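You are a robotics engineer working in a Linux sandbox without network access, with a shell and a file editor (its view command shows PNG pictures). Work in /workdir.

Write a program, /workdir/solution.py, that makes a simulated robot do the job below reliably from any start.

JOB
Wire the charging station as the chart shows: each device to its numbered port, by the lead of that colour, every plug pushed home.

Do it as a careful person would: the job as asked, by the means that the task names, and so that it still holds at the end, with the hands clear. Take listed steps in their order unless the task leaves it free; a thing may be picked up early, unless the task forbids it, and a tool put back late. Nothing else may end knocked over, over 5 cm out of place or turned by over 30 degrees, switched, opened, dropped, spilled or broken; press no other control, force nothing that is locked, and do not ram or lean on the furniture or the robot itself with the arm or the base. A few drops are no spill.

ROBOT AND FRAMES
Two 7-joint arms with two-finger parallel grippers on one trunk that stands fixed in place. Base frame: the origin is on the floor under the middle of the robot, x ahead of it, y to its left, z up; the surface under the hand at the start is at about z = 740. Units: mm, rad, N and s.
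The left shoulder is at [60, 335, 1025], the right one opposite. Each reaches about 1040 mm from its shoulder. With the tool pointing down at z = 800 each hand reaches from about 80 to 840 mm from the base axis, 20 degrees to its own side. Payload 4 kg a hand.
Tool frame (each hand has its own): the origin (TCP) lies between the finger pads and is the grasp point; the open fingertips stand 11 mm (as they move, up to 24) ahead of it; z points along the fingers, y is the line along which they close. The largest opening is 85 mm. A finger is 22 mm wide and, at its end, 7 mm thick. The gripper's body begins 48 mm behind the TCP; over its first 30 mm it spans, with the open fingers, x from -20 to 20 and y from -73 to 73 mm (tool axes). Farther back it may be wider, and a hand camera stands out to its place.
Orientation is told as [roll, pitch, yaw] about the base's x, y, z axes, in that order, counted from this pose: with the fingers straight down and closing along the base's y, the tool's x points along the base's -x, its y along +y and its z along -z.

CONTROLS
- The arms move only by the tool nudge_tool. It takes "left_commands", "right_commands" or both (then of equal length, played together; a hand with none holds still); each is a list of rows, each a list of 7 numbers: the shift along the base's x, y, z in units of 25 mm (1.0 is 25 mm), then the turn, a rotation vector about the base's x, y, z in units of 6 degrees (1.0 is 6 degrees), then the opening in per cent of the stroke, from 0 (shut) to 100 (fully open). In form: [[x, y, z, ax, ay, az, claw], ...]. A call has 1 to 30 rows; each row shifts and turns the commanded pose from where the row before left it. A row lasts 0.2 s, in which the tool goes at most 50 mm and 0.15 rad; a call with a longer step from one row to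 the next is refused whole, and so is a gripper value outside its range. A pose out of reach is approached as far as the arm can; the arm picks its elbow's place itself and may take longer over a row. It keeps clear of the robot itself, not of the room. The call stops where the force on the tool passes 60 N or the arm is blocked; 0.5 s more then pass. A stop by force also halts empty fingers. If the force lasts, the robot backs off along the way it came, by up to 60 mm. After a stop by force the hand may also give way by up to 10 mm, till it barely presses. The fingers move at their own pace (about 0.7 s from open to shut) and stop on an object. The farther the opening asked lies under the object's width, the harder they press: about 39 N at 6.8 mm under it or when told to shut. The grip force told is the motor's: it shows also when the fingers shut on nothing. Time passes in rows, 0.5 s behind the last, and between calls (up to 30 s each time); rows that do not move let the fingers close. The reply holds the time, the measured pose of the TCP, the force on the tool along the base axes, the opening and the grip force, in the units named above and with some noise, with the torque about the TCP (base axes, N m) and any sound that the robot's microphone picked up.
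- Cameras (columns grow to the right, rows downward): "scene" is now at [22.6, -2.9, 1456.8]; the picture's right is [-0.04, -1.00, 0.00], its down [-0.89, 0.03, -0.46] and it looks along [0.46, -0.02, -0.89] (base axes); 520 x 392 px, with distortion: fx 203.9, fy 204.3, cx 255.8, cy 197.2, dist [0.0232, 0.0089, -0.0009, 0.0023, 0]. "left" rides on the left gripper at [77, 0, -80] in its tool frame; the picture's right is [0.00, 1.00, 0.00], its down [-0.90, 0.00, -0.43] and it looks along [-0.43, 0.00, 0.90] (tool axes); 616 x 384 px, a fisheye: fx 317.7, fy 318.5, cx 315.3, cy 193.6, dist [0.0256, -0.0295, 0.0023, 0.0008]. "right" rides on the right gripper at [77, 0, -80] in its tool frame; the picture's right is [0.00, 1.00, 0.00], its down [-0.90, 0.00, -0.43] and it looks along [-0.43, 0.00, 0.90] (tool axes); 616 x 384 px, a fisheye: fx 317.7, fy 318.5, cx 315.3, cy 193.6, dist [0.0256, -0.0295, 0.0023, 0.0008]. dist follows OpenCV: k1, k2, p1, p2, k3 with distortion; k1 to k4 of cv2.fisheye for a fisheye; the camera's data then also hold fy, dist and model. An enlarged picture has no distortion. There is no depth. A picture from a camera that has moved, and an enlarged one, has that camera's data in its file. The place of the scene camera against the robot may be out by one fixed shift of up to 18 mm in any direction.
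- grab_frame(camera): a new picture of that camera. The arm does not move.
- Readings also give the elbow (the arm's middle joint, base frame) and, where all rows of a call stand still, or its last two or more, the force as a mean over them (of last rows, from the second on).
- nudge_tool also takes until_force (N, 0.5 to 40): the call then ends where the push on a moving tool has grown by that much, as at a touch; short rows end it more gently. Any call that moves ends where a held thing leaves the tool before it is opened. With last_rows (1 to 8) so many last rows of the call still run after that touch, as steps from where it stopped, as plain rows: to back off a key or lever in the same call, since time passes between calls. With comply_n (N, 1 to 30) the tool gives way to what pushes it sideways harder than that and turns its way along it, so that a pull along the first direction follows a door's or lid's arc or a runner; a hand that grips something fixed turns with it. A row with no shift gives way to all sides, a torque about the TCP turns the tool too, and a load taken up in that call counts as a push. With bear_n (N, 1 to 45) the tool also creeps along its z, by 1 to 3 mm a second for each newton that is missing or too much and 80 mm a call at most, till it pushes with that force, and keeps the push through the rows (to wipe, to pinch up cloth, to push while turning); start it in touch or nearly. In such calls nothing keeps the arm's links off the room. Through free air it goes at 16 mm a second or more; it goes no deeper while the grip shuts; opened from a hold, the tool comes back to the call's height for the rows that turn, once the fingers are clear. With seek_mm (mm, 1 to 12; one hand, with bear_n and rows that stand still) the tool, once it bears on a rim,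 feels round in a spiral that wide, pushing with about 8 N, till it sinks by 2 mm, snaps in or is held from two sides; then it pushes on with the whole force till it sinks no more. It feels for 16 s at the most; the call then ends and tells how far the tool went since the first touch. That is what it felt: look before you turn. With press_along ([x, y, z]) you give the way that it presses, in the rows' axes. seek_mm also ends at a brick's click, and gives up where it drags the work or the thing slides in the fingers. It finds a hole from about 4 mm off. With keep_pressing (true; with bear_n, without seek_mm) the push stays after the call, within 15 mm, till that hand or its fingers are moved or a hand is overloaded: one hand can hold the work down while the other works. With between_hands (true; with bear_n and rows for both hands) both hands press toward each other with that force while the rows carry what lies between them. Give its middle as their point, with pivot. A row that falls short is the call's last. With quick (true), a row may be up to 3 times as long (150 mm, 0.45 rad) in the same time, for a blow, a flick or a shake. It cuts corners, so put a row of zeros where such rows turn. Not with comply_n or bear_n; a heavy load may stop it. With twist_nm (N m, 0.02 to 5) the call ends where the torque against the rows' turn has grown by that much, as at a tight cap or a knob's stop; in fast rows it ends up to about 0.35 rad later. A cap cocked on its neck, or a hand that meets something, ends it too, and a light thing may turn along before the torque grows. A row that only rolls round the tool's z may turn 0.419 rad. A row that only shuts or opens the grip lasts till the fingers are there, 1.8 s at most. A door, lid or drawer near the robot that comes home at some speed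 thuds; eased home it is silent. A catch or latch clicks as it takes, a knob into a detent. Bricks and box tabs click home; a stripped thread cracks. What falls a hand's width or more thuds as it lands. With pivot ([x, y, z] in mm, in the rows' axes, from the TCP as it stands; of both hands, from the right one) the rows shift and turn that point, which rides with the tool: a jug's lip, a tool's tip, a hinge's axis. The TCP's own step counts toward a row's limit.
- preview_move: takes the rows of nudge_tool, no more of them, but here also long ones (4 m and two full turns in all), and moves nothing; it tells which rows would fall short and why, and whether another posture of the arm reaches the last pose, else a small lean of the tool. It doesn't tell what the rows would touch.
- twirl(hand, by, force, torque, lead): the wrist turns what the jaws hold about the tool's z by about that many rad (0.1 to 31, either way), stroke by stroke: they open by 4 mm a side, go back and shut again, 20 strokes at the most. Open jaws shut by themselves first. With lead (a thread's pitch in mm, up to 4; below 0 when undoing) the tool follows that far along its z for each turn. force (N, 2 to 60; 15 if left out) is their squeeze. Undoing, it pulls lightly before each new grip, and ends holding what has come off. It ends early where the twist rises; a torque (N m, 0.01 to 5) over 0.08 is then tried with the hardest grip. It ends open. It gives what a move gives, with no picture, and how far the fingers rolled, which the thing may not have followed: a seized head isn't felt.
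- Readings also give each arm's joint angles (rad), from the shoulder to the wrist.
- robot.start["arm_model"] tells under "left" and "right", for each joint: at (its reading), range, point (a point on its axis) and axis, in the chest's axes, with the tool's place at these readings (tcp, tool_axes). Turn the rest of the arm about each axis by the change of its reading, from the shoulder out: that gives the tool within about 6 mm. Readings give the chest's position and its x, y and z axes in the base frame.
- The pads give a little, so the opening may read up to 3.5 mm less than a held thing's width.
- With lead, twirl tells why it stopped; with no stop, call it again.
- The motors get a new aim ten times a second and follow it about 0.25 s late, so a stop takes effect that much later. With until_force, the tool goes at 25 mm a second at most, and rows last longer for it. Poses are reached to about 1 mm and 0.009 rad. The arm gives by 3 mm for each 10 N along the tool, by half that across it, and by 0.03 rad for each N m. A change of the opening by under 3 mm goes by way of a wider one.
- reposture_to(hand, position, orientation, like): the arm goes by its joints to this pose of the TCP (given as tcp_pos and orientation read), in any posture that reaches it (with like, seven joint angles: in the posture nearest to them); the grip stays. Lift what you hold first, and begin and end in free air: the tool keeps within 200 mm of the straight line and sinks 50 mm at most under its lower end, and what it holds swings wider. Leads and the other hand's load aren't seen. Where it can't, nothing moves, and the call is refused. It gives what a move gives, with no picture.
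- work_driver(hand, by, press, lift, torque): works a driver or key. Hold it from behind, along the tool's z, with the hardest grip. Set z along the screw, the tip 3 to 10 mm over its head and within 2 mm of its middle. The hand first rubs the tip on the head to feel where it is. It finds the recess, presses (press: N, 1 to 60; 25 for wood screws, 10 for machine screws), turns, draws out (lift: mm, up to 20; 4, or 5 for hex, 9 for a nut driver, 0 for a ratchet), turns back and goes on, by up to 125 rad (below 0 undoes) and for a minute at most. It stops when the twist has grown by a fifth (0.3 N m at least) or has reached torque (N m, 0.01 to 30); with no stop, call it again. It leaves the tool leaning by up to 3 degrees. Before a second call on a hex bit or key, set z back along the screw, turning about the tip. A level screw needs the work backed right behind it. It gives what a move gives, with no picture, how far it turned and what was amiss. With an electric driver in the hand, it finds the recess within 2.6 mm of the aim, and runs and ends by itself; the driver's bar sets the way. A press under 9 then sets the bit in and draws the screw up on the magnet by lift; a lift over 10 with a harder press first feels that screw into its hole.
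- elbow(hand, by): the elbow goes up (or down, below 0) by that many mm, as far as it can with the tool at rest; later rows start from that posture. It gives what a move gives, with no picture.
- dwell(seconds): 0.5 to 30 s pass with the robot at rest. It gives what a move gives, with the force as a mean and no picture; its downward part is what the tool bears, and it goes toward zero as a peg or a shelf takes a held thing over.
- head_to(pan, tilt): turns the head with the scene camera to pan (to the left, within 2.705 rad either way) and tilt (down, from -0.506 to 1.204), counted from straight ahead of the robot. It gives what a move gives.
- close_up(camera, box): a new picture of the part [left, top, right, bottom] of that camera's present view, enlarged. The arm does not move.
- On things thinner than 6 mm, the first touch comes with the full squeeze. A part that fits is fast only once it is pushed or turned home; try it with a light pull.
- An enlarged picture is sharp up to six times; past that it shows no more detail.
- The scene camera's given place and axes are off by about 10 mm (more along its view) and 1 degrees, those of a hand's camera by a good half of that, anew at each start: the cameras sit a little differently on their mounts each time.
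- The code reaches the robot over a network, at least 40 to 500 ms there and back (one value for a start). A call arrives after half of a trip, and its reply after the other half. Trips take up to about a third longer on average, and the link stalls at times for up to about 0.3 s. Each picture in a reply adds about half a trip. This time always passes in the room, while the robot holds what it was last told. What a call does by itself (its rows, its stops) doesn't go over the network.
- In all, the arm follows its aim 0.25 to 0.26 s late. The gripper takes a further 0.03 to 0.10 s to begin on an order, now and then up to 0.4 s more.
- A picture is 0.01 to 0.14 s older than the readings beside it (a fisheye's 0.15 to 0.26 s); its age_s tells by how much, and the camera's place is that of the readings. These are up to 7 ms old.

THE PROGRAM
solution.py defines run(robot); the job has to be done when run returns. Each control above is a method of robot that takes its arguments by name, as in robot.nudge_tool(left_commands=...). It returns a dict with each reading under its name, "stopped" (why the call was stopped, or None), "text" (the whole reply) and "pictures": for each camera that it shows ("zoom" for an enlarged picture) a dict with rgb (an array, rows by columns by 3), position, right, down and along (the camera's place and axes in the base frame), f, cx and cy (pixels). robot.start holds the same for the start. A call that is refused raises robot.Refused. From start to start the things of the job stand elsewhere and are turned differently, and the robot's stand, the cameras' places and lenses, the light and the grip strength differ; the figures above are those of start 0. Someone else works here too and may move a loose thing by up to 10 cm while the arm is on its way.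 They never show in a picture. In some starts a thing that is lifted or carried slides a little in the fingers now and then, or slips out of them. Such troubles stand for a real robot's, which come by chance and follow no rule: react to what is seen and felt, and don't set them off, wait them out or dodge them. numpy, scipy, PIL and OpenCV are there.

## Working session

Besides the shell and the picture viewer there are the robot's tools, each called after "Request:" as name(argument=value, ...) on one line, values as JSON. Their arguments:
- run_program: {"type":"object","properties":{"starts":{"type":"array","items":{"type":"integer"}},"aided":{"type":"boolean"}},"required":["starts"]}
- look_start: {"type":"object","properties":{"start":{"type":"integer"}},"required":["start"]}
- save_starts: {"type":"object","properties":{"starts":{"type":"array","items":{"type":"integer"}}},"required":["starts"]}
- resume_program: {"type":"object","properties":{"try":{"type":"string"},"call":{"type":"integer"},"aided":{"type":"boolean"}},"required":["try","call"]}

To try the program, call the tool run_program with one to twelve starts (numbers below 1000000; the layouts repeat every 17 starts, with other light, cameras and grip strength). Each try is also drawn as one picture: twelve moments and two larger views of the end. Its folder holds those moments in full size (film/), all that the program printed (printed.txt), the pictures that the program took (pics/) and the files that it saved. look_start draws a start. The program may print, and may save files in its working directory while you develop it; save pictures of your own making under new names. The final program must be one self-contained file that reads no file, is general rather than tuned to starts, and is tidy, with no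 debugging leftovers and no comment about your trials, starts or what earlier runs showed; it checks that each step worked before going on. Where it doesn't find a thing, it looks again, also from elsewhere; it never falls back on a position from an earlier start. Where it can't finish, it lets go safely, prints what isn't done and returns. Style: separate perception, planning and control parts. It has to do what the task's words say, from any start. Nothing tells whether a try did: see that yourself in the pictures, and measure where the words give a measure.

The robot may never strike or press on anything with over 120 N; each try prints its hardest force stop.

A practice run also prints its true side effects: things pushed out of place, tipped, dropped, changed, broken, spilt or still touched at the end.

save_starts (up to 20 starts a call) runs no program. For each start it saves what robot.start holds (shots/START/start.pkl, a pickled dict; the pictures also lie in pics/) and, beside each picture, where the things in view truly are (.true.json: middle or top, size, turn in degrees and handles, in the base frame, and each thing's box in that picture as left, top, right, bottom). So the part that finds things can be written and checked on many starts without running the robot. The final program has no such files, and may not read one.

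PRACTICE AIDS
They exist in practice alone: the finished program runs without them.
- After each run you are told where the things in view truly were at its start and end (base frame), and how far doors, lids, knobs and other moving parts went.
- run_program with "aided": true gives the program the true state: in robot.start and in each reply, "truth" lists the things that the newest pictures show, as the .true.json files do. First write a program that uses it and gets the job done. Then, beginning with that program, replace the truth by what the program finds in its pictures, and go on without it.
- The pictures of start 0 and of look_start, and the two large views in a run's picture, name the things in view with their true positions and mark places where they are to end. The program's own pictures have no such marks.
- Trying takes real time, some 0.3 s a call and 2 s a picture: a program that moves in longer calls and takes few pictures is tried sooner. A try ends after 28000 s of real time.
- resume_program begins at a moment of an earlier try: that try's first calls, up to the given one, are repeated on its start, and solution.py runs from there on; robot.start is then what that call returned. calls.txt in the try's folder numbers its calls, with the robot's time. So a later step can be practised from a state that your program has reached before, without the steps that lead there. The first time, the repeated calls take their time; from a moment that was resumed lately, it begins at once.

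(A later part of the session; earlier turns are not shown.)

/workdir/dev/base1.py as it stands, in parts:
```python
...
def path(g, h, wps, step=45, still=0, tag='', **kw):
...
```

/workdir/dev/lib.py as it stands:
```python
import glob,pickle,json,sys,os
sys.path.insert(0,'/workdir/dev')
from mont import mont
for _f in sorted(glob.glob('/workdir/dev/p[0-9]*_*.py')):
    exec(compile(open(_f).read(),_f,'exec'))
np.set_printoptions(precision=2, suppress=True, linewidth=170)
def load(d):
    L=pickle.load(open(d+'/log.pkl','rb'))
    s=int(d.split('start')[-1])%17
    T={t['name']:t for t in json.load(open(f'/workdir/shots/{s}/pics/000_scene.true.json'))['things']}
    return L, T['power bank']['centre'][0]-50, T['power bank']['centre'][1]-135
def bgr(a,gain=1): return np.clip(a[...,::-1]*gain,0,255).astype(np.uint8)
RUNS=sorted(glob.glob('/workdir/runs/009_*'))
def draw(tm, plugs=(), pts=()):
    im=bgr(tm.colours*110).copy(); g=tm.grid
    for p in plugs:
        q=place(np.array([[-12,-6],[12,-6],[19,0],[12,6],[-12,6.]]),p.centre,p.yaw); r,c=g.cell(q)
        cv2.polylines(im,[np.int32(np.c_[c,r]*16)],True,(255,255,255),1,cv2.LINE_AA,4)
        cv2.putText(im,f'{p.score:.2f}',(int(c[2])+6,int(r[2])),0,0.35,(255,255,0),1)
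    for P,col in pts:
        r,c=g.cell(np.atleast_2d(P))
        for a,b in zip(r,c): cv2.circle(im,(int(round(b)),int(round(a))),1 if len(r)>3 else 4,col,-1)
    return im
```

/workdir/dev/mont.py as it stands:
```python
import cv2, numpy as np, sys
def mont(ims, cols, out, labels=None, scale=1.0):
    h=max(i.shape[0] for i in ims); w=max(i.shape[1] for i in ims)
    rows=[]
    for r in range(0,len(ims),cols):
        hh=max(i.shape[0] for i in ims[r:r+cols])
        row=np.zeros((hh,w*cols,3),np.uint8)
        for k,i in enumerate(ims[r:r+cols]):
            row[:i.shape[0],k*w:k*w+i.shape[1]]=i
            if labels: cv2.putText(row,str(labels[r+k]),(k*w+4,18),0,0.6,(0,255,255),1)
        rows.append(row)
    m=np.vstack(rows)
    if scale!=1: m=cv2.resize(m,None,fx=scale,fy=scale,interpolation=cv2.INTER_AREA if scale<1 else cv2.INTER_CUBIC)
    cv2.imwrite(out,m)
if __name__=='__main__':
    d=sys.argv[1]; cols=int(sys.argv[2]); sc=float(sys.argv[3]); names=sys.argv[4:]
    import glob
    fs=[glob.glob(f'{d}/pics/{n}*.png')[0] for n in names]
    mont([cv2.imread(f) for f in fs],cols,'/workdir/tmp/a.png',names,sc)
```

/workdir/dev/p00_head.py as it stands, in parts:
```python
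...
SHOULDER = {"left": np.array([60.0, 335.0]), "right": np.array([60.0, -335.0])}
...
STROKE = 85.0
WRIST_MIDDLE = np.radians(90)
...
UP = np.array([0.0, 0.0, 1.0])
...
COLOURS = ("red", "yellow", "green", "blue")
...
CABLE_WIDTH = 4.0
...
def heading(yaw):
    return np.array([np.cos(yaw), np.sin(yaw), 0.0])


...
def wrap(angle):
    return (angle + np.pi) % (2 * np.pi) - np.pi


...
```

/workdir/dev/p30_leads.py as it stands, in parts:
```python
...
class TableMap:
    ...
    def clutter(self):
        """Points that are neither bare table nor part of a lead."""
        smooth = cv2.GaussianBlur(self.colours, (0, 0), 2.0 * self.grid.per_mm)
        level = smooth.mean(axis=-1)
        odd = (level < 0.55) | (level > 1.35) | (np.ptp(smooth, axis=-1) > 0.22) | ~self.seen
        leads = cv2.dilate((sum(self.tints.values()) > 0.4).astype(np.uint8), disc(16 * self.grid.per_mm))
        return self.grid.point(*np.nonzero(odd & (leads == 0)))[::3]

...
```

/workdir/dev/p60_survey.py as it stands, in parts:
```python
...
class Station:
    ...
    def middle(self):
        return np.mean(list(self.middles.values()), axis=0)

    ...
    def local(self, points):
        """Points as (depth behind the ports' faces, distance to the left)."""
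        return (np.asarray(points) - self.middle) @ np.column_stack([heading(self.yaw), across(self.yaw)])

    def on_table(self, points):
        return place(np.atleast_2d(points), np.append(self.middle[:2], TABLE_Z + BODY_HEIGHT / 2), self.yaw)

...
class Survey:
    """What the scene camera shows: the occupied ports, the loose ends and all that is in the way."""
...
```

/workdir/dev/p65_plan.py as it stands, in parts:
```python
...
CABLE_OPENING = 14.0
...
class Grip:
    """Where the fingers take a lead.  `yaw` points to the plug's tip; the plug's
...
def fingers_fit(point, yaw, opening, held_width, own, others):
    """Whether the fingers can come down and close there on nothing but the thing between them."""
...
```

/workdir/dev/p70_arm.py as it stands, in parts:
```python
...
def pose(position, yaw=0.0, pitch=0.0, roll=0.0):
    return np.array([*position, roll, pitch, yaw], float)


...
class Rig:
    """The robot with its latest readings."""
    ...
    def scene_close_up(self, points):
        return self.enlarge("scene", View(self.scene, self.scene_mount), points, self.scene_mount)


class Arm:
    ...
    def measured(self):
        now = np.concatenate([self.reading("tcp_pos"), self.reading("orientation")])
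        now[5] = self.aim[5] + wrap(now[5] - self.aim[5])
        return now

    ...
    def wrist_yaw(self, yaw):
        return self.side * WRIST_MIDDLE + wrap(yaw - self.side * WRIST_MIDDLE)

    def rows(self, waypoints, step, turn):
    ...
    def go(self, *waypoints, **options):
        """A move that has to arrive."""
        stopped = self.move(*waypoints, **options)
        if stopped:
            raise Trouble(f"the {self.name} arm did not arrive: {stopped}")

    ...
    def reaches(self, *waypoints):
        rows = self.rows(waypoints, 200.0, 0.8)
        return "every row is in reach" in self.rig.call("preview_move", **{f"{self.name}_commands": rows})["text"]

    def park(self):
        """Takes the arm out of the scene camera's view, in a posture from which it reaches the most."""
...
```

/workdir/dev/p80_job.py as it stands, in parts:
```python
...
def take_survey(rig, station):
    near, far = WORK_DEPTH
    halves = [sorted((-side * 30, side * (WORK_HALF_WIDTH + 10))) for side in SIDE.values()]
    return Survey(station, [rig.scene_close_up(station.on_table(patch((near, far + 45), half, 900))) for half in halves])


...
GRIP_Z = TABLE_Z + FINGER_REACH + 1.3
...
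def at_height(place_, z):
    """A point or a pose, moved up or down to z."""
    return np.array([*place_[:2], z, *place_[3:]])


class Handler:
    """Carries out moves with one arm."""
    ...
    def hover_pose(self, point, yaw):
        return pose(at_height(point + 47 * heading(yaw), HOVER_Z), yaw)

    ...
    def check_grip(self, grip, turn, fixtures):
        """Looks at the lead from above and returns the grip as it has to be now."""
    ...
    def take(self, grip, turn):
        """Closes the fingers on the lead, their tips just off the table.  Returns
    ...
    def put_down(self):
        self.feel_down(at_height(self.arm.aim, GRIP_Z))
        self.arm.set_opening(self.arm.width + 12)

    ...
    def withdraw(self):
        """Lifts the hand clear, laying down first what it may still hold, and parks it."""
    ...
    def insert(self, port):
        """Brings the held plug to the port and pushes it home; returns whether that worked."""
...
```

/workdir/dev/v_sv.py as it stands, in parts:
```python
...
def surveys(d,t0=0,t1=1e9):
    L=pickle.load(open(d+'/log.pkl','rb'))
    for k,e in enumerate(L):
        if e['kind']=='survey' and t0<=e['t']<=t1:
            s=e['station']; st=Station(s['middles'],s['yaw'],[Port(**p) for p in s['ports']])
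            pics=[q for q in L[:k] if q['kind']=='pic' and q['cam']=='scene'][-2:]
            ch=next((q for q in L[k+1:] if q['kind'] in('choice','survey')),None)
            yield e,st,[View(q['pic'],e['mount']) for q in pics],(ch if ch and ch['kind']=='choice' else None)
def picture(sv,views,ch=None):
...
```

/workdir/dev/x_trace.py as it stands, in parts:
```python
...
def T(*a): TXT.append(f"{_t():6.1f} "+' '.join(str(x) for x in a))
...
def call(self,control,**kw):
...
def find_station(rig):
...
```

View /workdir/tmp/b.png

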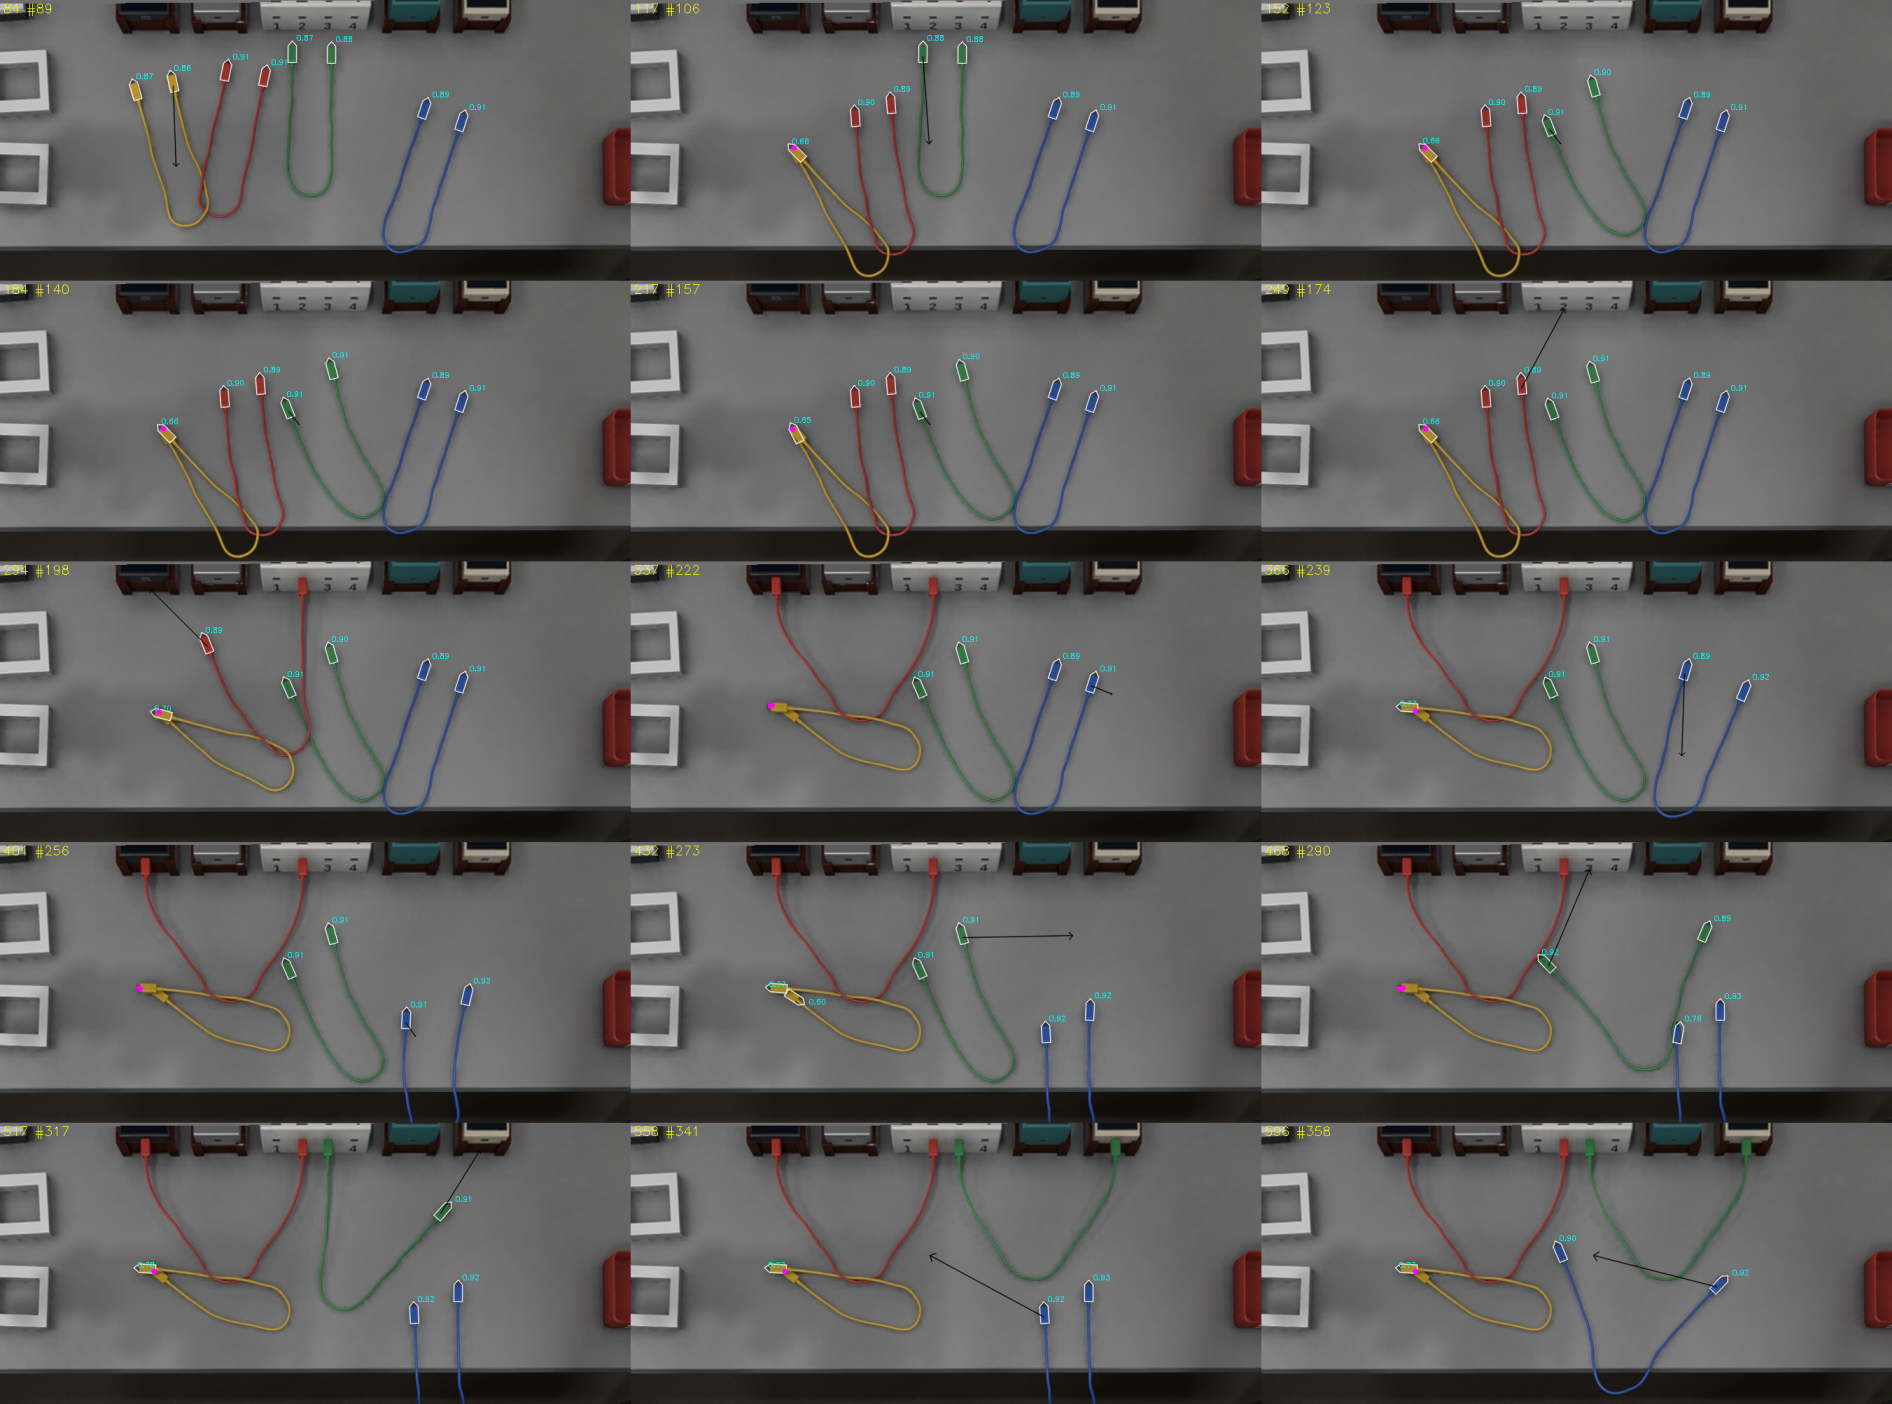

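View /workdir/tmp/a.png

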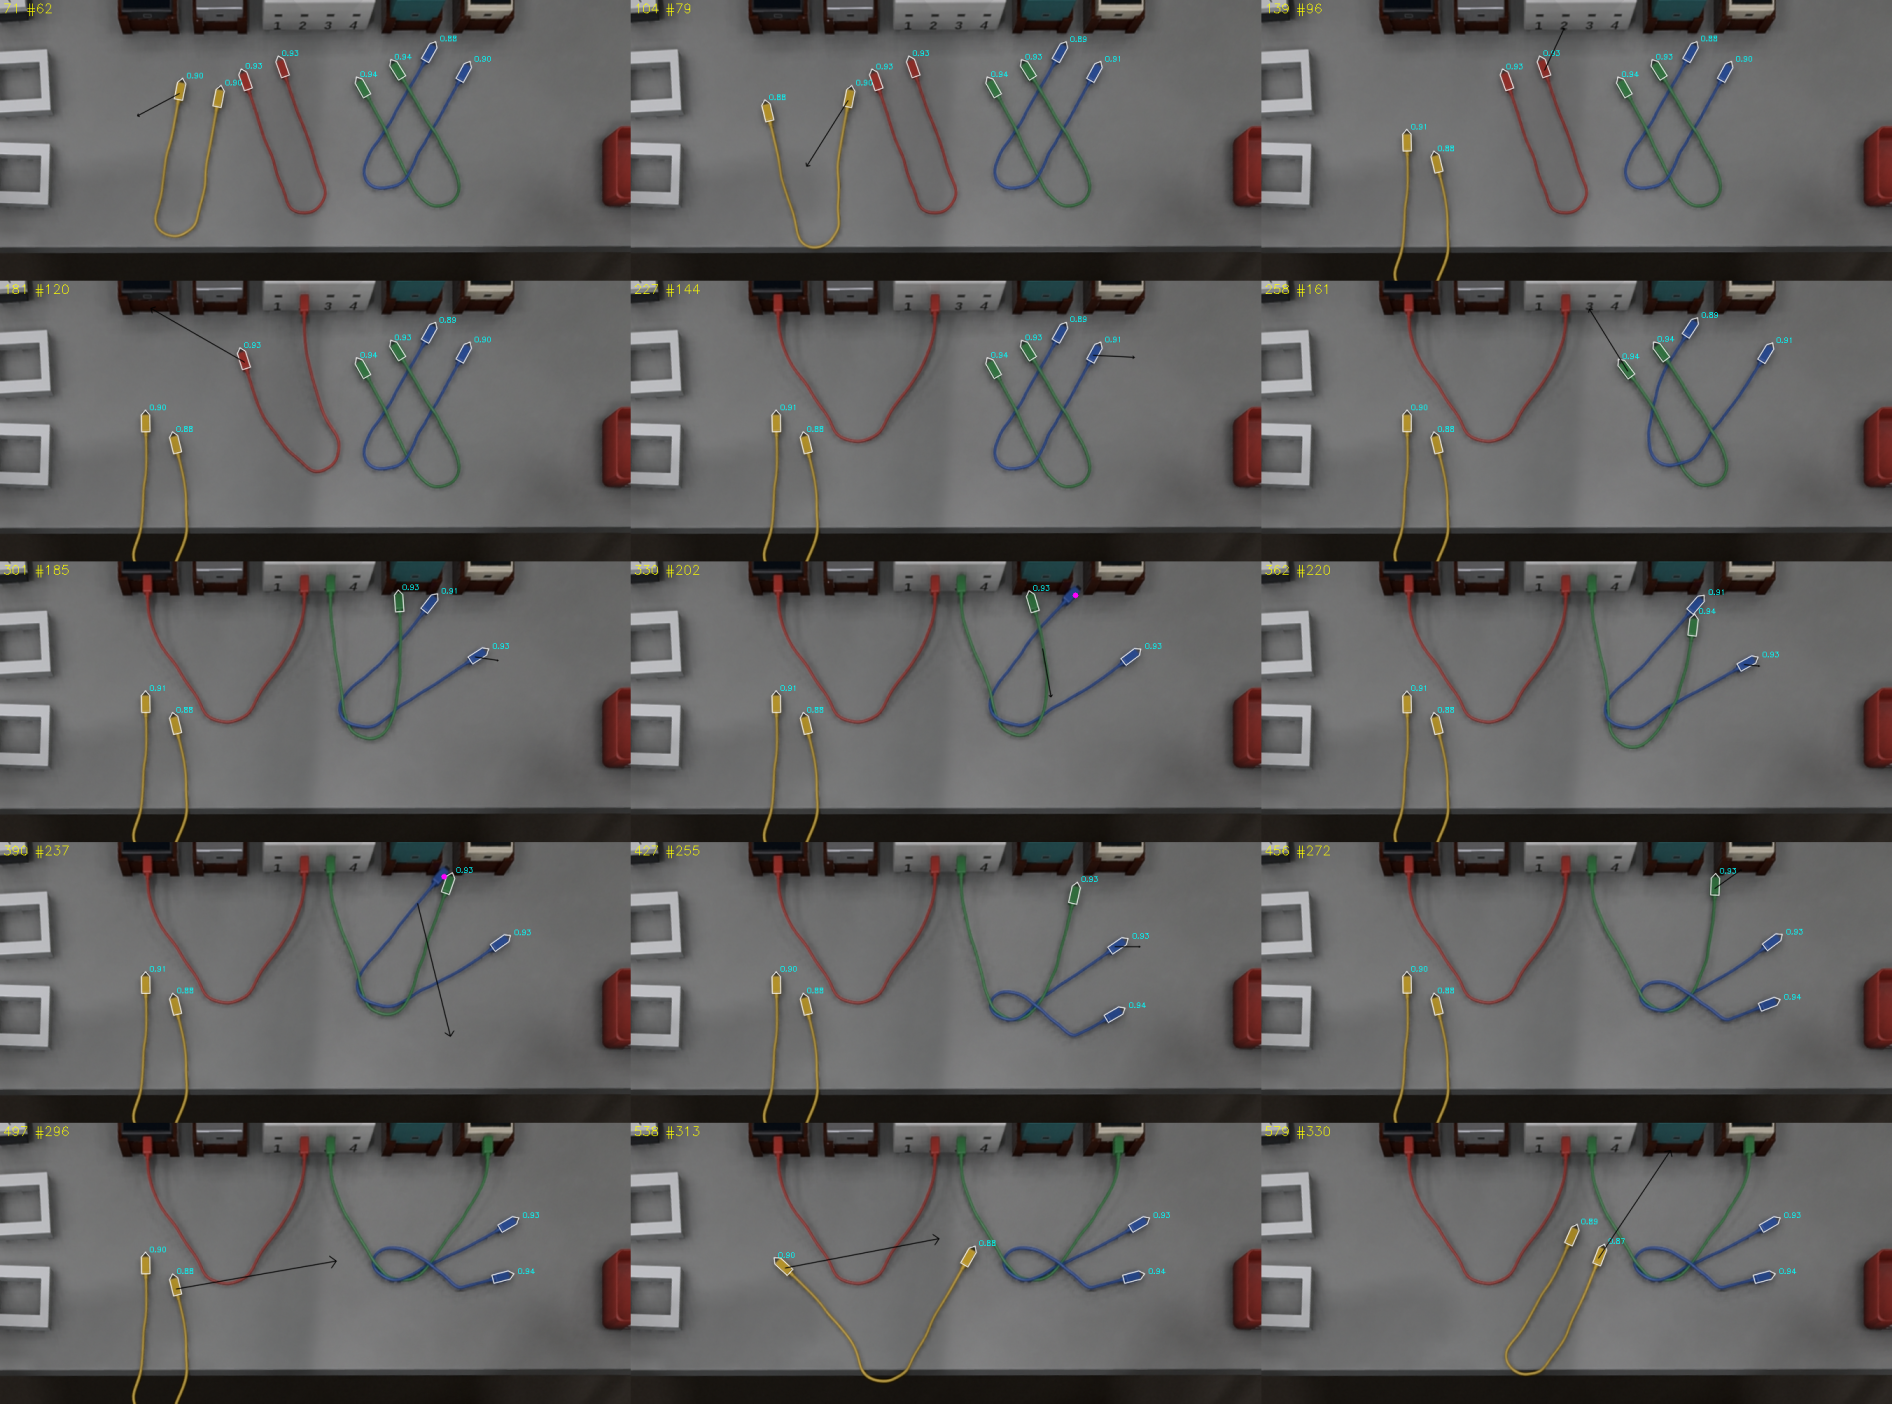

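```bash
cd /workdir; grep -h -E "left the|slip|slid|no longer" runs/018_*/log.txt runs/017_*/log.txt | head; grep -h "stopped" runs/018_*/log.txt | sed 's/.*stopped/stopped/; s/row [0-9]*//' | sort | uniq -c; awk '$1>=344 && $1<=393' runs/018_start27/log.txt | cut -c1-160; cat dev/x_reach.py | head -30
```

```text
    177 stopped in  (left hand): FORCE
     37 stopped in  (left hand): FORCE heard: snap
    219 stopped in  (right hand): FORCE
     51 stopped in  (right hand): FORCE heard: snap
 344.9    reposture left None
 344.9 take_survey #190 ...R.... r[-55 146]16 y[-148  127]42 y[-154  255]39 g[-96 -15]14 g[-155   71]29 b[-153 -134]-20 b[-174 -184]-28
 344.9 choose left red [-59 145] reach 3.5 open 24.0 -> device 1 from the left for None turn 0.0
 352.3    #192 l [524.5, 49.3, 862.1] [0.0, 0.004, 0.299] F [-0.3, -0.9, -0.1] w 24.4  
 352.3 check_grip [-1.42 -1.74  0.  ] 0.02 open 24.0
 355.2    #194 l [480.1, 34.7, 804.2] [0.004, 0.004, 0.316] F [0.8, -0.8, 0.2] w 24.4  
 357.1    #195 l [479.4, 34.9, 774.0] [0.003, 0.004, 0.314] F [0.9, -0.2, -0.1] w 24.4 3 
 359.6    #196 l [480.1, 35.3, 764.0] [0.003, 0.004, 0.316] F [-0.5, 0.2, -0.1] w 24.4 3 stopped in row 9 (left hand): FORCE
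 361.3    #197 l [478.9, 33.4, 765.0] [-0.007, -0.002, 0.316] F [0.3, -0.2, 0.0] w 24.4  
 362.8    #198 l [479.0, 33.5, 765.1] [-0.007, -0.002, 0.316] F [-0.6, -1.0, 0.9] w 12.8  
 371.0    #199 l [493.7, 123.5, 788.4] [-0.007, -0.002, -0.007] F [-0.3, 0.1, -0.7] w 12.4 5.0 
 372.8    #200 l [505.4, 123.3, 788.6] [-0.005, -0.001, -0.007] F [0.1, -0.2, -0.2] w 12.4  
 372.8 measure_hold [ 7.54 -0.76 21.   -0.  ]
 372.8 line_up False
 380.1    #203 l [429.4, 126.8, 773.2] [-0.004, -0.002, 0.394] F [-0.4, 0.5, 0.2] w 12.4 5.0 
 382.7    #204 l [430.8, 127.0, 764.7] [-0.004, -0.002, 0.394] F [-0.5, -0.3, -0.2] w 12.4 3 stopped in row 9 (left hand): FORCE
 384.3    #205 l [430.9, 127.0, 764.6] [-0.004, -0.002, 0.394] F [0.7, 0.2, 0.1] w 24.9  
 386.0    #206 l [431.5, 126.2, 786.9] [-0.004, -0.003, 0.394] F [0.6, -0.9, 0.0] w 24.3 3 
 387.7    #207 l [430.2, 126.4, 786.3] [-0.004, -0.002, 0.394] F [-0.9, -0.5, -0.5] w 46.5  
 389.2    #208 l [430.6, 125.7, 860.3] [-0.004, -0.003, 0.396] F [0.5, -0.1, -0.4] w 46.2  
 392.5    #209 l [319.6, 541.5, 990.2] [0.0, 0.004, 0.602] F [0.5, 0.2, 1.4] w 46.2  
 392.5 take_survey #211 ...R.... r[-95 241]42 y[-167  180]65 y[-172  233]46 g[-96 -15]14 g[-155   71]29 b[-153 -134]-20 b[-174 -184]-28
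 392.5 choose left red [-98 238] reach 3.5 open 24.0 -> device 1 from the left for None turn 0.0
np.set_printoptions(precision=2, suppress=True, linewidth=160)
def run(robot):
    rig=Rig(robot); TXT=[]
    a=rig.arms['left']
    for P,like in ((pose((320,540,990),0.6),[-1.9,0.65,-1.7,1.85,0.65,1.4,2.7]),(pose((450,500,1020),0.3),[-1.3,0.7,-1.5,1.6,0.7,1.5,2.4])):
        r=rig.call('reposture_to',hand='left',position=P[:3].tolist(),orientation=P[3:].tolist(),like=like); a.aim=a.measured
        TXT.append(f"{r['time_s']} {r['stopped']} {a.measured} {a.reading('joint angles')} {a.reading('elbow')}")
        for x in (300,450,600):
            row=[]
            for y in (-250,-100,50,200,350):
                s=''
                for yaw in (-1.6,-1.1,-0.7,0,1.5,3,4.2):
                    t=a.preview(pose((x,y,860),yaw),pose((x,y,764),yaw))
                    s+='#' if 'every row' in t else (t.split('joint ')[1][0] if 'joint ' in t else '?')
                row.append(s)
            TXT.append(f'{x} '+' '.join(row))
        for k in range(2):
            a.move(pose((480,50,860),-0.5)); TXT.append(f"work {a.reading('joint angles')} {a.reading('elbow')}")
            a.move(P); TXT.append(f"back {a.reading('joint angles')}")
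    print('\n'.join(TXT))
```

```bash
cd /workdir; cat > dev/x_relay.py <<'E'
ARC=((170,290),(170,215),(110,170),(55,110),(15,50),(0,9))
def bend_of(sv,colour):
    ends=sv.ends[colour]; line=ends[0].line
    n=min(len(line)//2 if len(line)>90 else 51,len(line)-11)
    own=sv.lead_points[colour]; others=np.vstack([sv.fixtures,sv.clutter[:0],*(sv.lead_points[c] for c in COLOURS if c!=colour)])
    inward=line[n-10]+line[n+10]-2*line[n]; facing=np.arctan2(inward[1],inward[0])
    for i in sorted(range(n-9,n+10),key=lambda i:abs(i-n)):
        f=line[i-2]-line[i+2]; yaw=np.arctan2(f[1],f[0])
        if fingers_fit(line[i],yaw,CABLE_OPENING+4,CABLE_WIDTH+5,own,others):
            T('bend',colour,len(line),i-n,np.int32(sv.station.local(line[i])),round(facing,2),round(yaw,2))
            return Grip(ends[0],line[i],yaw,CABLE_OPENING,200.0),facing,line[n]
    T('no bend',colour); return None
def way(grip,facing,apex,yaw,target,tf):
    turn=wrap(tf-facing); R=Rotation.from_rotvec(turn*UP)
    goal=target+R.apply(grip.point-apex)
    up=[pose(at_height(grip.point+a*heading(facing),GRIP_Z+z),yaw) for a,z in ((0,20),(30,110),(90,220),(110,290))]
    down=[pose(at_height(goal+a*heading(tf),GRIP_Z+z),yaw+turn) for a,z in ARC]
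    return up,down
def relay(rig,st,hs,colour,targets):
    sv=take_survey(rig,st); b=bend_of(sv,colour)
    if not b: return
    grip,facing,apex=b
    for u,v,tf in targets:
        target=st.on_table((u,v))[0]
        for h in sorted(hs,key=lambda h:max(np.linalg.norm(p[:2]-SHOULDER[h.arm.name]) for p in (apex,target))):
            for yaw in sorted([h.arm.wrist_yaw(grip.yaw+t) for t in (0,np.pi)],key=lambda y:abs(y-h.arm.side*WRIST_MIDDLE)):
                up,down=way(grip,facing,apex,yaw,target,tf)
                if h.arm.reaches(h.hover_pose(grip.point,yaw),pose(at_height(grip.point,GRIP_Z-5),yaw),*up,*down):
                    T('relay',colour,h.arm.name,round(yaw,2),(u,v,tf))
                    LOG.append(dict(kind='choice',point=grip.point,goal=target))
                    turn=wrap(yaw-grip.yaw)
                    try:
                        h.arm.claw=grip.opening/STROKE*100
                        g=h.check_grip(grip,turn,sv.fixtures); h.take(g,turn)
                        up,down=way(g,facing,apex,h.arm.aim[5],target,tf)
                        h.arm.go(*up,step=25,settle=3)
                        other=[x for x in hs if x is not h][0].arm
                        def snap():
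                            p=h.arm.measured[:3]
                            rig.scene_close_up([p+[a,b_,c] for a in (-40,120) for b_ in (-130,130) for c in (-300,0)])
                        snap()
                        h.arm.go(down[0],step=25,settle=3); snap()
                        h.arm.go(*down[1:3],step=15); snap()
                        h.arm.go(*down[3:],step=15)
                        h.put_down()
                    except Trouble as e: T('trouble',e)
                    h.withdraw(); return
    T('unreachable',colour)
def _run(robot):
    rig=Rig(robot)
    for a in rig.arms.values(): a.park()
    st=find_station(rig); hs=[Handler(a,st) for a in rig.arms.values()]
    relay(rig,st,hs,'yellow',[(-285,320,0.),(-285,270,0.3),(-285,200,0.6),(-270,140,1.2)])
    relay(rig,st,hs,'blue',[(-285,-320,0.),(-285,-270,-0.3),(-285,-200,-0.6),(-270,-140,-1.2)])
    relay(rig,st,hs,'red',[(-295,110,0.),(-295,60,0.2)])
    relay(rig,st,hs,'green',[(-295,-110,0.),(-295,-60,-0.2)])
    take_survey(rig,st)
    if abs(st.middle[0]-590)<20:
        a=rig.arms['left']
        for x in (170,200,240,280,330):
            row=[]
            for y in (-400,-300,-200,-100,0,100,200,300,400):
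                s=''
                for yaw in (0.8,1.57,2.35):
                    t=rig.call('preview_move',left_commands=a.rows([pose((x+47*np.cos(yaw),y+47*np.sin(yaw),860),yaw),pose((x,y,760),yaw),pose((x+170,y,1055),yaw)],200.,0.8))['text']
                    s+='#' if 'every row' in t else '.'
                row.append(s)
            T('MAP',x,' '.join(row))
E
cat dev/build.sh; cat dev/x_trace.py dev/x_relay.py > tmp/x_both.py; dev/build.sh tmp/x_both.py
```

```text
#!/bin/bash
# build.sh [extra files]: concatenates the parts (and extras) into solution.py
cd /workdir
python3 - "$@" <<'P'
import sys,glob
parts=[open(f).read().strip('\n') for f in sorted(glob.glob('dev/p[0-9]*_*.py'))+sys.argv[1:]]
open('solution.py','w').write('\n\n\n'.join(parts)+'\n')
P
python3 -m py_compile solution.py && wc -l solution.py
1805 solution.py
```

Request:
run_program(starts=[21,27,29,31,17,18], aided=true)

```text
start 21: the program ran to its end; ended at 254 s after 170 calls; force stops 0; side effects: none; picture: runs/019_start21/film.png
truly, at the start (base frame, mm): red lead middle [354.0, 105.0, 744.0]; red plug middle [473.0, 70.0, 745.0], turned -120.0 degrees; red plug middle [436.0, 21.0, 744.0], turned -117.0 degrees; blue lead middle [363.0, -182.0, 742.0]; blue plug middle [483.0, -187.0, 744.0], turned -106.0 degrees; blue plug middle [468.0, -240.0, 744.0], turned -106.0 degrees; yellow lead middle [360.0, 102.0, 744.0]; yellow plug middle [454.0, 175.0, 744.0], turned -69.0 degrees; yellow plug middle [481.0, 122.0, 744.0], turned -66.0 degrees; green lead middle [375.0, -27.0, 742.0]; green plug middle [490.0, -61.0, 744.0], turned -120.0 degrees; green plug middle [462.0, -110.0, 744.0], turned -120.0 degrees; pocket router middle [589.0, -245.0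, 768.0], turned -90.0 degrees; travel speaker middle [583.0, -145.0, 775.0], turned -90.0 degrees; power bank middle [590.0, 125.0, 768.0], turned -90.0 degrees; loan phone middle [612.0, 225.0, 768.0], turned -90.0 degrees
truly, at the end (base frame, mm): red lead middle [319.0, 96.0, 744.0]; red plug middle [442.0, 113.0, 744.0], turned -102.0 degrees; red plug middle [417.0, 11.0, 744.0], turned -110.0 degrees; blue lead middle [320.0, -250.0, 742.0]; blue plug middle [448.0, -243.0, 744.0], turned -114.0 degrees; blue plug middle [403.0, -350.0, 744.0], turned -119.0 degrees; yellow lead middle [315.0, 240.0, 742.0]; yellow plug middle [352.0, 352.0, 744.0], turned -53.0 degrees; yellow plug middle [440.0, 290.0, 744.0], turned -50.0 degrees; green lead middle [321.0, -126.0, 742.0]; green plug middle [444.0, -116.0, 744.0], turned -105.0 degrees; green plug middle [422.0, -195.0, 744.0], turned -100.0 degrees; switch module middle [296.0, 551.0, 752.0], turned -93.0 degrees; switch module middle [296.0, 604.0, 752.0], turned -86.0 degrees; scrap tray middle [335.0, -480.0, 755.0], turned -90.0 degrees; earpiece speaker middle [350.0, -610.0, 749.0], turned -90.0 degrees

start 27: the program ran to its end; ended at 216 s after 155 calls; force stops 0; side effects: none; picture: runs/019_start27/film.png
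truly, at the start (base frame, mm): red lead middle [363.0, 62.0, 743.0]; red plug middle [471.0, 12.0, 744.0], turned -127.0 degrees; red plug middle [439.0, -31.0, 744.0], turned -128.0 degrees; blue lead middle [281.0, -210.0, 742.0]; blue plug middle [395.0, -247.0, 744.0], turned -122.0 degrees; blue plug middle [366.0, -295.0, 744.0], turned -122.0 degrees; yellow lead middle [366.0, 111.0, 743.0]; yellow plug middle [482.0, 116.0, 744.0], turned -97.0 degrees; yellow plug middle [481.0, 79.0, 744.0], turned -99.0 degrees; green lead middle [376.0, -99.0, 742.0]; green plug middle [491.0, -65.0, 744.0], turned -87.0 degrees; green plug middle [493.0, -121.0, 744.0], turned -87.0 degrees; travel speaker middle [583.0, -245.0, 775.0], turned -90.0 degrees; pocket router middle [589.0, -345.0, 768.0], turned -90.0 degrees; power bank middle [590.0, 25.0, 768.0], turned -90.0 degrees; loan phone middle [612.0, 125.0, 768.0], turned -90.0 degrees
truly, at the end (base frame, mm): red lead middle [327.0, 7.0, 742.0]; red plug middle [429.0, 68.0, 744.0], turned -86.0 degrees; red plug middle [454.0, -11.0, 744.0], turned -81.0 degrees; blue lead middle [284.0, -211.0, 742.0]; blue plug middle [399.0, -250.0, 744.0], turned -120.0 degrees; blue plug middle [366.0, -295.0, 744.0], turned -122.0 degrees; yellow lead middle [327.0, 227.0, 748.0]; yellow plug middle [408.0, 264.0, 747.0], turned -120.0 degrees; yellow plug middle [464.0, 210.0, 744.0], turned -81.0 degrees; green lead middle [324.0, -181.0, 744.0]; green plug middle [437.0, -138.0, 744.0], turned -94.0 degrees; green plug middle [442.0, -229.0, 744.0], turned -97.0 degrees; switch module middle [296.0, 557.0, 752.0], turned -92.0 degrees; switch module middle [296.0, 504.0, 752.0], turned -86.0 degrees; scrap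 tray middle [335.0, -580.0, 755.0], turned -90.0 degrees; switch module middle [296.0, 610.0, 752.0], turned -85.0 degrees

start 29: the program ran to its end; ended at 247 s after 198 calls; force stops 0; side effects: none; picture: runs/019_start29/film.png
truly, at the start (base frame, mm): red lead middle [358.0, 114.0, 743.0]; red plug middle [476.0, 117.0, 744.0], turned -101.0 degrees; red plug middle [468.0, 63.0, 744.0], turned -102.0 degrees; blue lead middle [302.0, -154.0, 742.0]; blue plug middle [422.0, -165.0, 744.0], turned -109.0 degrees; blue plug middle [404.0, -218.0, 744.0], turned -109.0 degrees; yellow lead middle [342.0, 188.0, 743.0]; yellow plug middle [449.0, 246.0, 744.0], turned -74.0 degrees; yellow plug middle [460.0, 193.0, 744.0], turned -78.0 degrees; green lead middle [385.0, -3.0, 742.0]; green plug middle [502.0, 22.0, 744.0], turned -91.0 degrees; green plug middle [501.0, -34.0, 744.0], turned -91.0 degrees; pocket router middle [589.0, -245.0, 768.0], turned -90.0 degrees; travel speaker middle [583.0, -145.0, 775.0], turned -90.0 degrees; loan phone middle [612.0, 225.0, 768.0], turned -90.0 degrees; power bank middle [590.0, 125.0, 768.0], turned -90.0 degrees
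truly, at the end (base frame, mm): red lead middle [314.0, 101.0, 745.0]; red plug middle [434.0, 119.0, 744.0], turned -101.0 degrees; red plug middle [418.0, 33.0, 746.0], turned -98.0 degrees; blue lead middle [321.0, -248.0, 742.0]; blue plug middle [446.0, -250.0, 744.0], turned -115.0 degrees; blue plug middle [416.0, -316.0, 744.0], turned -98.0 degrees; yellow lead middle [320.0, 234.0, 742.0]; yellow plug middle [406.0, 325.0, 744.0], turned -59.0 degrees; yellow plug middle [443.0, 240.0, 744.0], turned -67.0 degrees; green lead middle [319.0, -125.0, 742.0]; green plug middle [446.0, -88.0, 744.0], turned -94.0 degrees; green plug middle [412.0, -218.0, 744.0], turned -110.0 degrees; switch module middle [296.0, 551.0, 752.0], turned -93.0 degrees; switch module middle [296.0, 604.0, 752.0], turned -86.0 degrees; scrap tray middle [335.0, -480.0, 755.0], turned -90.0 degrees; wide rocker middle [382.0, 518.0, 744.0], turned -93.0 degrees

start 31: the program ran to its end; ended at 237 s after 289 calls; force stops 0; side effects: none; picture: runs/019_start31/film.png
truly, at the start (base frame, mm): red lead middle [413.0, -76.0, 742.0]; red plug middle [514.0, -11.0, 744.0], turned -71.0 degrees; red plug middle [532.0, -64.0, 744.0], turned -71.0 degrees; blue lead middle [438.0, -239.0, 743.0]; blue plug middle [553.0, -272.0, 744.0], turned -119.0 degrees; blue plug middle [525.0, -322.0, 744.0], turned -119.0 degrees; yellow lead middle [380.0, 77.0, 742.0]; yellow plug middle [500.0, 83.0, 744.0], turned -101.0 degrees; yellow plug middle [489.0, 28.0, 744.0], turned -101.0 degrees; green lead middle [414.0, -260.0, 744.0]; green plug middle [503.0, -178.0, 745.0], turned -62.0 degrees; green plug middle [528.0, -228.0, 745.0], turned -60.0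 degrees; power bank middle [640.0, 25.0, 768.0], turned -90.0 degrees; loan phone middle [662.0, 125.0, 768.0], turned -90.0 degrees; pocket router middle [639.0, -345.0, 768.0], turned -90.0 degrees; travel speaker middle [633.0, -245.0, 775.0], turned -90.0 degrees
truly, at the end (base frame, mm): red lead middle [376.0, -8.0, 742.0]; red plug middle [504.0, 23.0, 744.0], turned -93.0 degrees; red plug middle [476.0, -79.0, 744.0], turned -100.0 degrees; blue lead middle [384.0, -424.0, 742.0]; blue plug middle [488.0, -357.0, 744.0], turned -82.0 degrees; blue plug middle [506.0, -440.0, 744.0], turned -75.0 degrees; yellow lead middle [380.0, 196.0, 745.0]; yellow plug middle [513.0, 251.0, 744.0], turned -83.0 degrees; yellow plug middle [459.0, 79.0, 744.0], turned -122.0 degrees; green lead middle [371.0, -223.0, 742.0]; green plug middle [496.0, -196.0, 744.0], turned -98.0 degrees; green plug middle [472.0, -295.0, 744.0], turned -99.0 degrees; switch module middle [346.0, 557.0, 752.0], turned -92.0 degrees; switch module middle [346.0, 504.0, 752.0], turned -86.0 degrees; switch module middle [346.0, 610.0, 752.0], turned -85.0 degrees; scrap tray middle [385.0, -580.0, 755.0], turned -90.0 degrees

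start 17: the program ran to its end; ended at 195 s after 160 calls; force stops 0; side effects: none; picture: runs/019_start17/film.png
truly, at the start (base frame, mm): red lead middle [265.0, -112.0, 745.0]; red plug middle [348.0, -22.0, 744.0], turned -57.0 degrees; red plug middle [380.0, -76.0, 745.0], turned -58.0 degrees; blue lead middle [308.0, -244.0, 742.0]; blue plug middle [427.0, -261.0, 744.0], turned -112.0 degrees; blue plug middle [406.0, -313.0, 744.0], turned -112.0 degrees; yellow lead middle [325.0, 72.0, 742.0]; yellow plug middle [445.0, 73.0, 744.0], turned -103.0 degrees; yellow plug middle [433.0, 18.0, 744.0], turned -103.0 degrees; green lead middle [298.0, -110.0, 742.0]; green plug middle [417.0, -126.0, 744.0], turned -112.0 degrees; green plug middle [395.0, -179.0, 744.0], turned -109.0 degrees; pocket router middle [539.0, -295.0, 768.0], turned -90.0 degrees; travel speaker middle [533.0, -195.0, 775.0], turned -90.0 degrees; power bank middle [540.0, 75.0, 768.0], turned -90.0 degrees; loan phone middle [562.0, 175.0, 768.0], turned -90.0 degrees
truly, at the end (base frame, mm): red lead middle [275.0, 41.0, 742.0]; red plug middle [403.0, 60.0, 744.0], turned -97.0 degrees; red plug middle [374.0, -22.0, 744.0], turned -97.0 degrees; blue lead middle [308.0, -244.0, 742.0]; blue plug middle [427.0, -261.0, 744.0], turned -111.0 degrees; blue plug middle [406.0, -313.0, 744.0], turned -112.0 degrees; yellow lead middle [275.0, 173.0, 742.0]; yellow plug middle [378.0, 213.0, 744.0], turned -93.0 degrees; yellow plug middle [391.0, 195.0, 744.0], turned -58.0 degrees; green lead middle [268.0, -172.0, 744.0]; green plug middle [394.0, -145.0, 744.0], turned -100.0 degrees; green plug middle [370.0, -239.0, 748.0], turned -97.0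 degrees; scrap tray middle [285.0, -530.0, 755.0], turned -90.0 degrees; wide rocker middle [332.0, 532.0, 744.0], turned -94.0 degrees; switch module middle [246.0, 554.0, 752.0], turned -86.0 degrees; switch module middle [246.0, 501.0, 752.0], turned -93.0 degrees

start 18: the program ran to its end; ended at 293 s after 169 calls; force stops 0; side effects: none; picture: runs/019_start18/film.png
truly, at the start (base frame, mm): red lead middle [312.0, -17.0, 742.0]; red plug middle [411.0, 45.0, 744.0], turned -73.0 degrees; red plug middle [436.0, -5.0, 744.0], turned -75.0 degrees; blue lead middle [373.0, -288.0, 742.0]; blue plug middle [482.0, -238.0, 744.0], turned -79.0 degrees; blue plug middle [493.0, -293.0, 744.0], turned -79.0 degrees; yellow lead middle [379.0, 158.0, 742.0]; yellow plug middle [488.0, 207.0, 744.0], turned -79.0 degrees; yellow plug middle [499.0, 152.0, 744.0], turned -79.0 degrees; green lead middle [300.0, -34.0, 745.0]; green plug middle [431.0, -49.0, 744.0], turned -100.0 degrees; green plug middle [383.0, -102.0, 744.0], turned -105.0 degrees; travel speaker middle [583.0, -145.0, 775.0], turned -90.0 degrees; pocket router middle [589.0, -245.0, 768.0], turned -90.0 degrees; power bank middle [590.0, 125.0, 768.0], turned -90.0 degrees; loan phone middle [612.0, 225.0, 768.0], turned -90.0 degrees
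truly, at the end (base frame, mm): red lead middle [330.0, 111.0, 742.0]; red plug middle [435.0, 144.0, 744.0], turned -83.0 degrees; red plug middle [452.0, 129.0, 744.0], turned -74.0 degrees; blue lead middle [322.0, -251.0, 742.0]; blue plug middle [446.0, -244.0, 744.0], turned -114.0 degrees; blue plug middle [412.0, -343.0, 744.0], turned -115.0 degrees; yellow lead middle [326.0, 229.0, 742.0]; yellow plug middle [420.0, 316.0, 744.0], turned -63.0 degrees; yellow plug middle [443.0, 239.0, 744.0], turned -60.0 degrees; green lead middle [323.0, -122.0, 742.0]; green plug middle [427.0, -70.0, 744.0], turned -89.0 degrees; green plug middle [450.0, -157.0, 744.0], turned -91.0 degrees; switch module middle [296.0, 551.0, 752.0], turned -93.0 degrees; switch module middle [296.0, 604.0, 752.0], turned -86.0 degrees; scrap tray middle [335.0, -480.0, 755.0], turned -90.0 degrees; earpiece speaker middle [350.0, -610.0, 749.0], turned -90.0 degrees
```

```bash
cd /workdir; for s in 21 27 29 31 17 18; do echo == $s; grep -E " (bend|no bend|relay|trouble|unreachable|MAP|PRINT)|heard" runs/019_start$s/log.txt | cut -c1-120; done; cat > dev/v_all.py <<'E'
# v_all.py scale cols t0 t1 rundirs...: surveys of several runs
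import sys; sys.path.insert(0,'/workdir/dev')
from lib import *
from v_sv import surveys,picture
sc,cols,t0,t1=float(sys.argv[1]),int(sys.argv[2]),float(sys.argv[3]),float(sys.argv[4]); ims=[];lab=[]
for d in sys.argv[5:]:
    n=0
    for e,st,views,ch in surveys(d,t0,t1):
        ims.append(picture(Survey(st,views),views,ch)); lab.append(f"{d.split('start')[1]} {e['t']:.0f} #{e['n']}"); n+=1
    while n%cols: ims.append(ims[0]*0); lab.append(''); n+=1
mont(ims,cols,'/workdir/tmp/a.png',lab,sc)
E
python3 dev/v_all.py 0.44 5 0 999 runs/019_start{21,27,29,31,17,18}
```

```text
== 21
  76.3 bend yellow 112 0 [-263   91] -0.08 -1.67
  76.3 relay yellow left 1.47 (-285, 200, 0.6)
 122.4 bend blue 111 0 [-254 -133] -0.69 -2.35
 122.4 relay blue right -2.35 (-285, -200, -0.6)
 170.3 bend red 112 0 [-285  111] 0.17 1.75
 170.3 relay red left 1.75 (-295, 110, 0.0)
 211.5 bend green 110 0 [-243    8] -0.03 1.62
 211.5 relay green right -1.52 (-295, -110, 0.0)
== 27
  71.2 bend yellow 112 0 [-257  244] -0.63 -2.19
  71.2 relay yellow left 0.95 (-285, 320, 0.0)
 113.8 bend blue 111 0 [-324  -42] -0.95 -2.63
 113.8 relay blue right 0.51 (-270, -140, -1.2)
 122.5 trouble there is no room for the fingers at the blue lead
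 129.6 bend red 112 0 [-244  224] -1.21 -2.76
 129.6 relay red left 0.38 (-295, 110, 0.0)
 172.1 bend green 110 0 [-246   21] -0.4 -2.07
 172.1 relay green right -2.07 (-295, -60, -0.2)
== 29
  84.9 bend yellow 111 0 [-274  166] 0.64 2.29
  84.9 relay yellow left 2.29 (-285, 200, 0.6)
 125.4 bend blue 111 0 [-312 -103] -0.73 -2.41
 125.4 relay blue right -2.41 (-285, -200, -0.6)
 171.2 bend red 112 0 [-255  155] 0.32 1.87
 171.2 relay red left 1.87 (-295, 110, 0.0)
 208.4 bend green 110 0 [-236  -10] 0.46 2.1
 208.4 relay green right -1.04 (-295, -110, 0.0)
== 31
  72.0 bend yellow 112 0 [-294  189] 0.3 1.98
  72.0 relay yellow left 1.98 (-285, 320, 0.0)
 110.0 bend blue 111 0 [-218  -73] -0.92 -2.57
 110.0 relay blue right -2.57 (-285, -320, 0.0)
 148.4 bend red 112 0 [-252   -6] 0.84 2.45
 148.4 relay red right -0.69 (-295, 110, 0.0)
 187.1 bend green 110 0 [-252 -207] 1.07 2.73
 187.1 relay green right -0.41 (-295, -110, 0.0)
 223.9 MAP 170 ... ... ... ... ... ... ... ... ...
 223.9 MAP 200 ... ... ### ### ### ### ... ... ...
 223.9 MAP 240 ... ... ### ### ### ### ... ... ...
 223.9 MAP 280 ... ... ... ### ### ### ### ... ###
 223.9 MAP 330 ... ... ... ### ### ### ### ### ###
== 17
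  65.3 bend yellow 111 0 [-248  140] 0.17 1.85
  65.3 relay yellow left 1.85 (-285, 200, 0.6)
 105.9 bend blue 111 0 [-254 -139] -0.79 -2.43
 105.9 unreachable blue
 105.9 bend red 112 0 [-287 -108] 1.06 2.63
 105.9 relay red left 2.63 (-295, 110, 0.0)
 152.5 bend green 110 0 [-274  -36] 0.1 1.76
 152.5 relay green left 1.76 (-295, -110, 0.0)
== 18
  90.0 bend yellow 112 0 [-240  139] 0.67 2.32
  90.0 relay yellow left 2.32 (-285, 200, 0.6)
 143.5 bend blue 111 0 [-252 -277] -0.23 -1.9
 143.5 relay blue right -1.9 (-285, -200, -0.6)
 194.6 bend red 112 8 [-294    0] -0.08 -2.73
 194.6 relay red left 0.41 (-295, 110, 0.0)
 243.8 bend green 110 -2 [-284   57] -0.97 -2.4
 243.8 relay green right -2.4 (-295, -110, 0.0)
```

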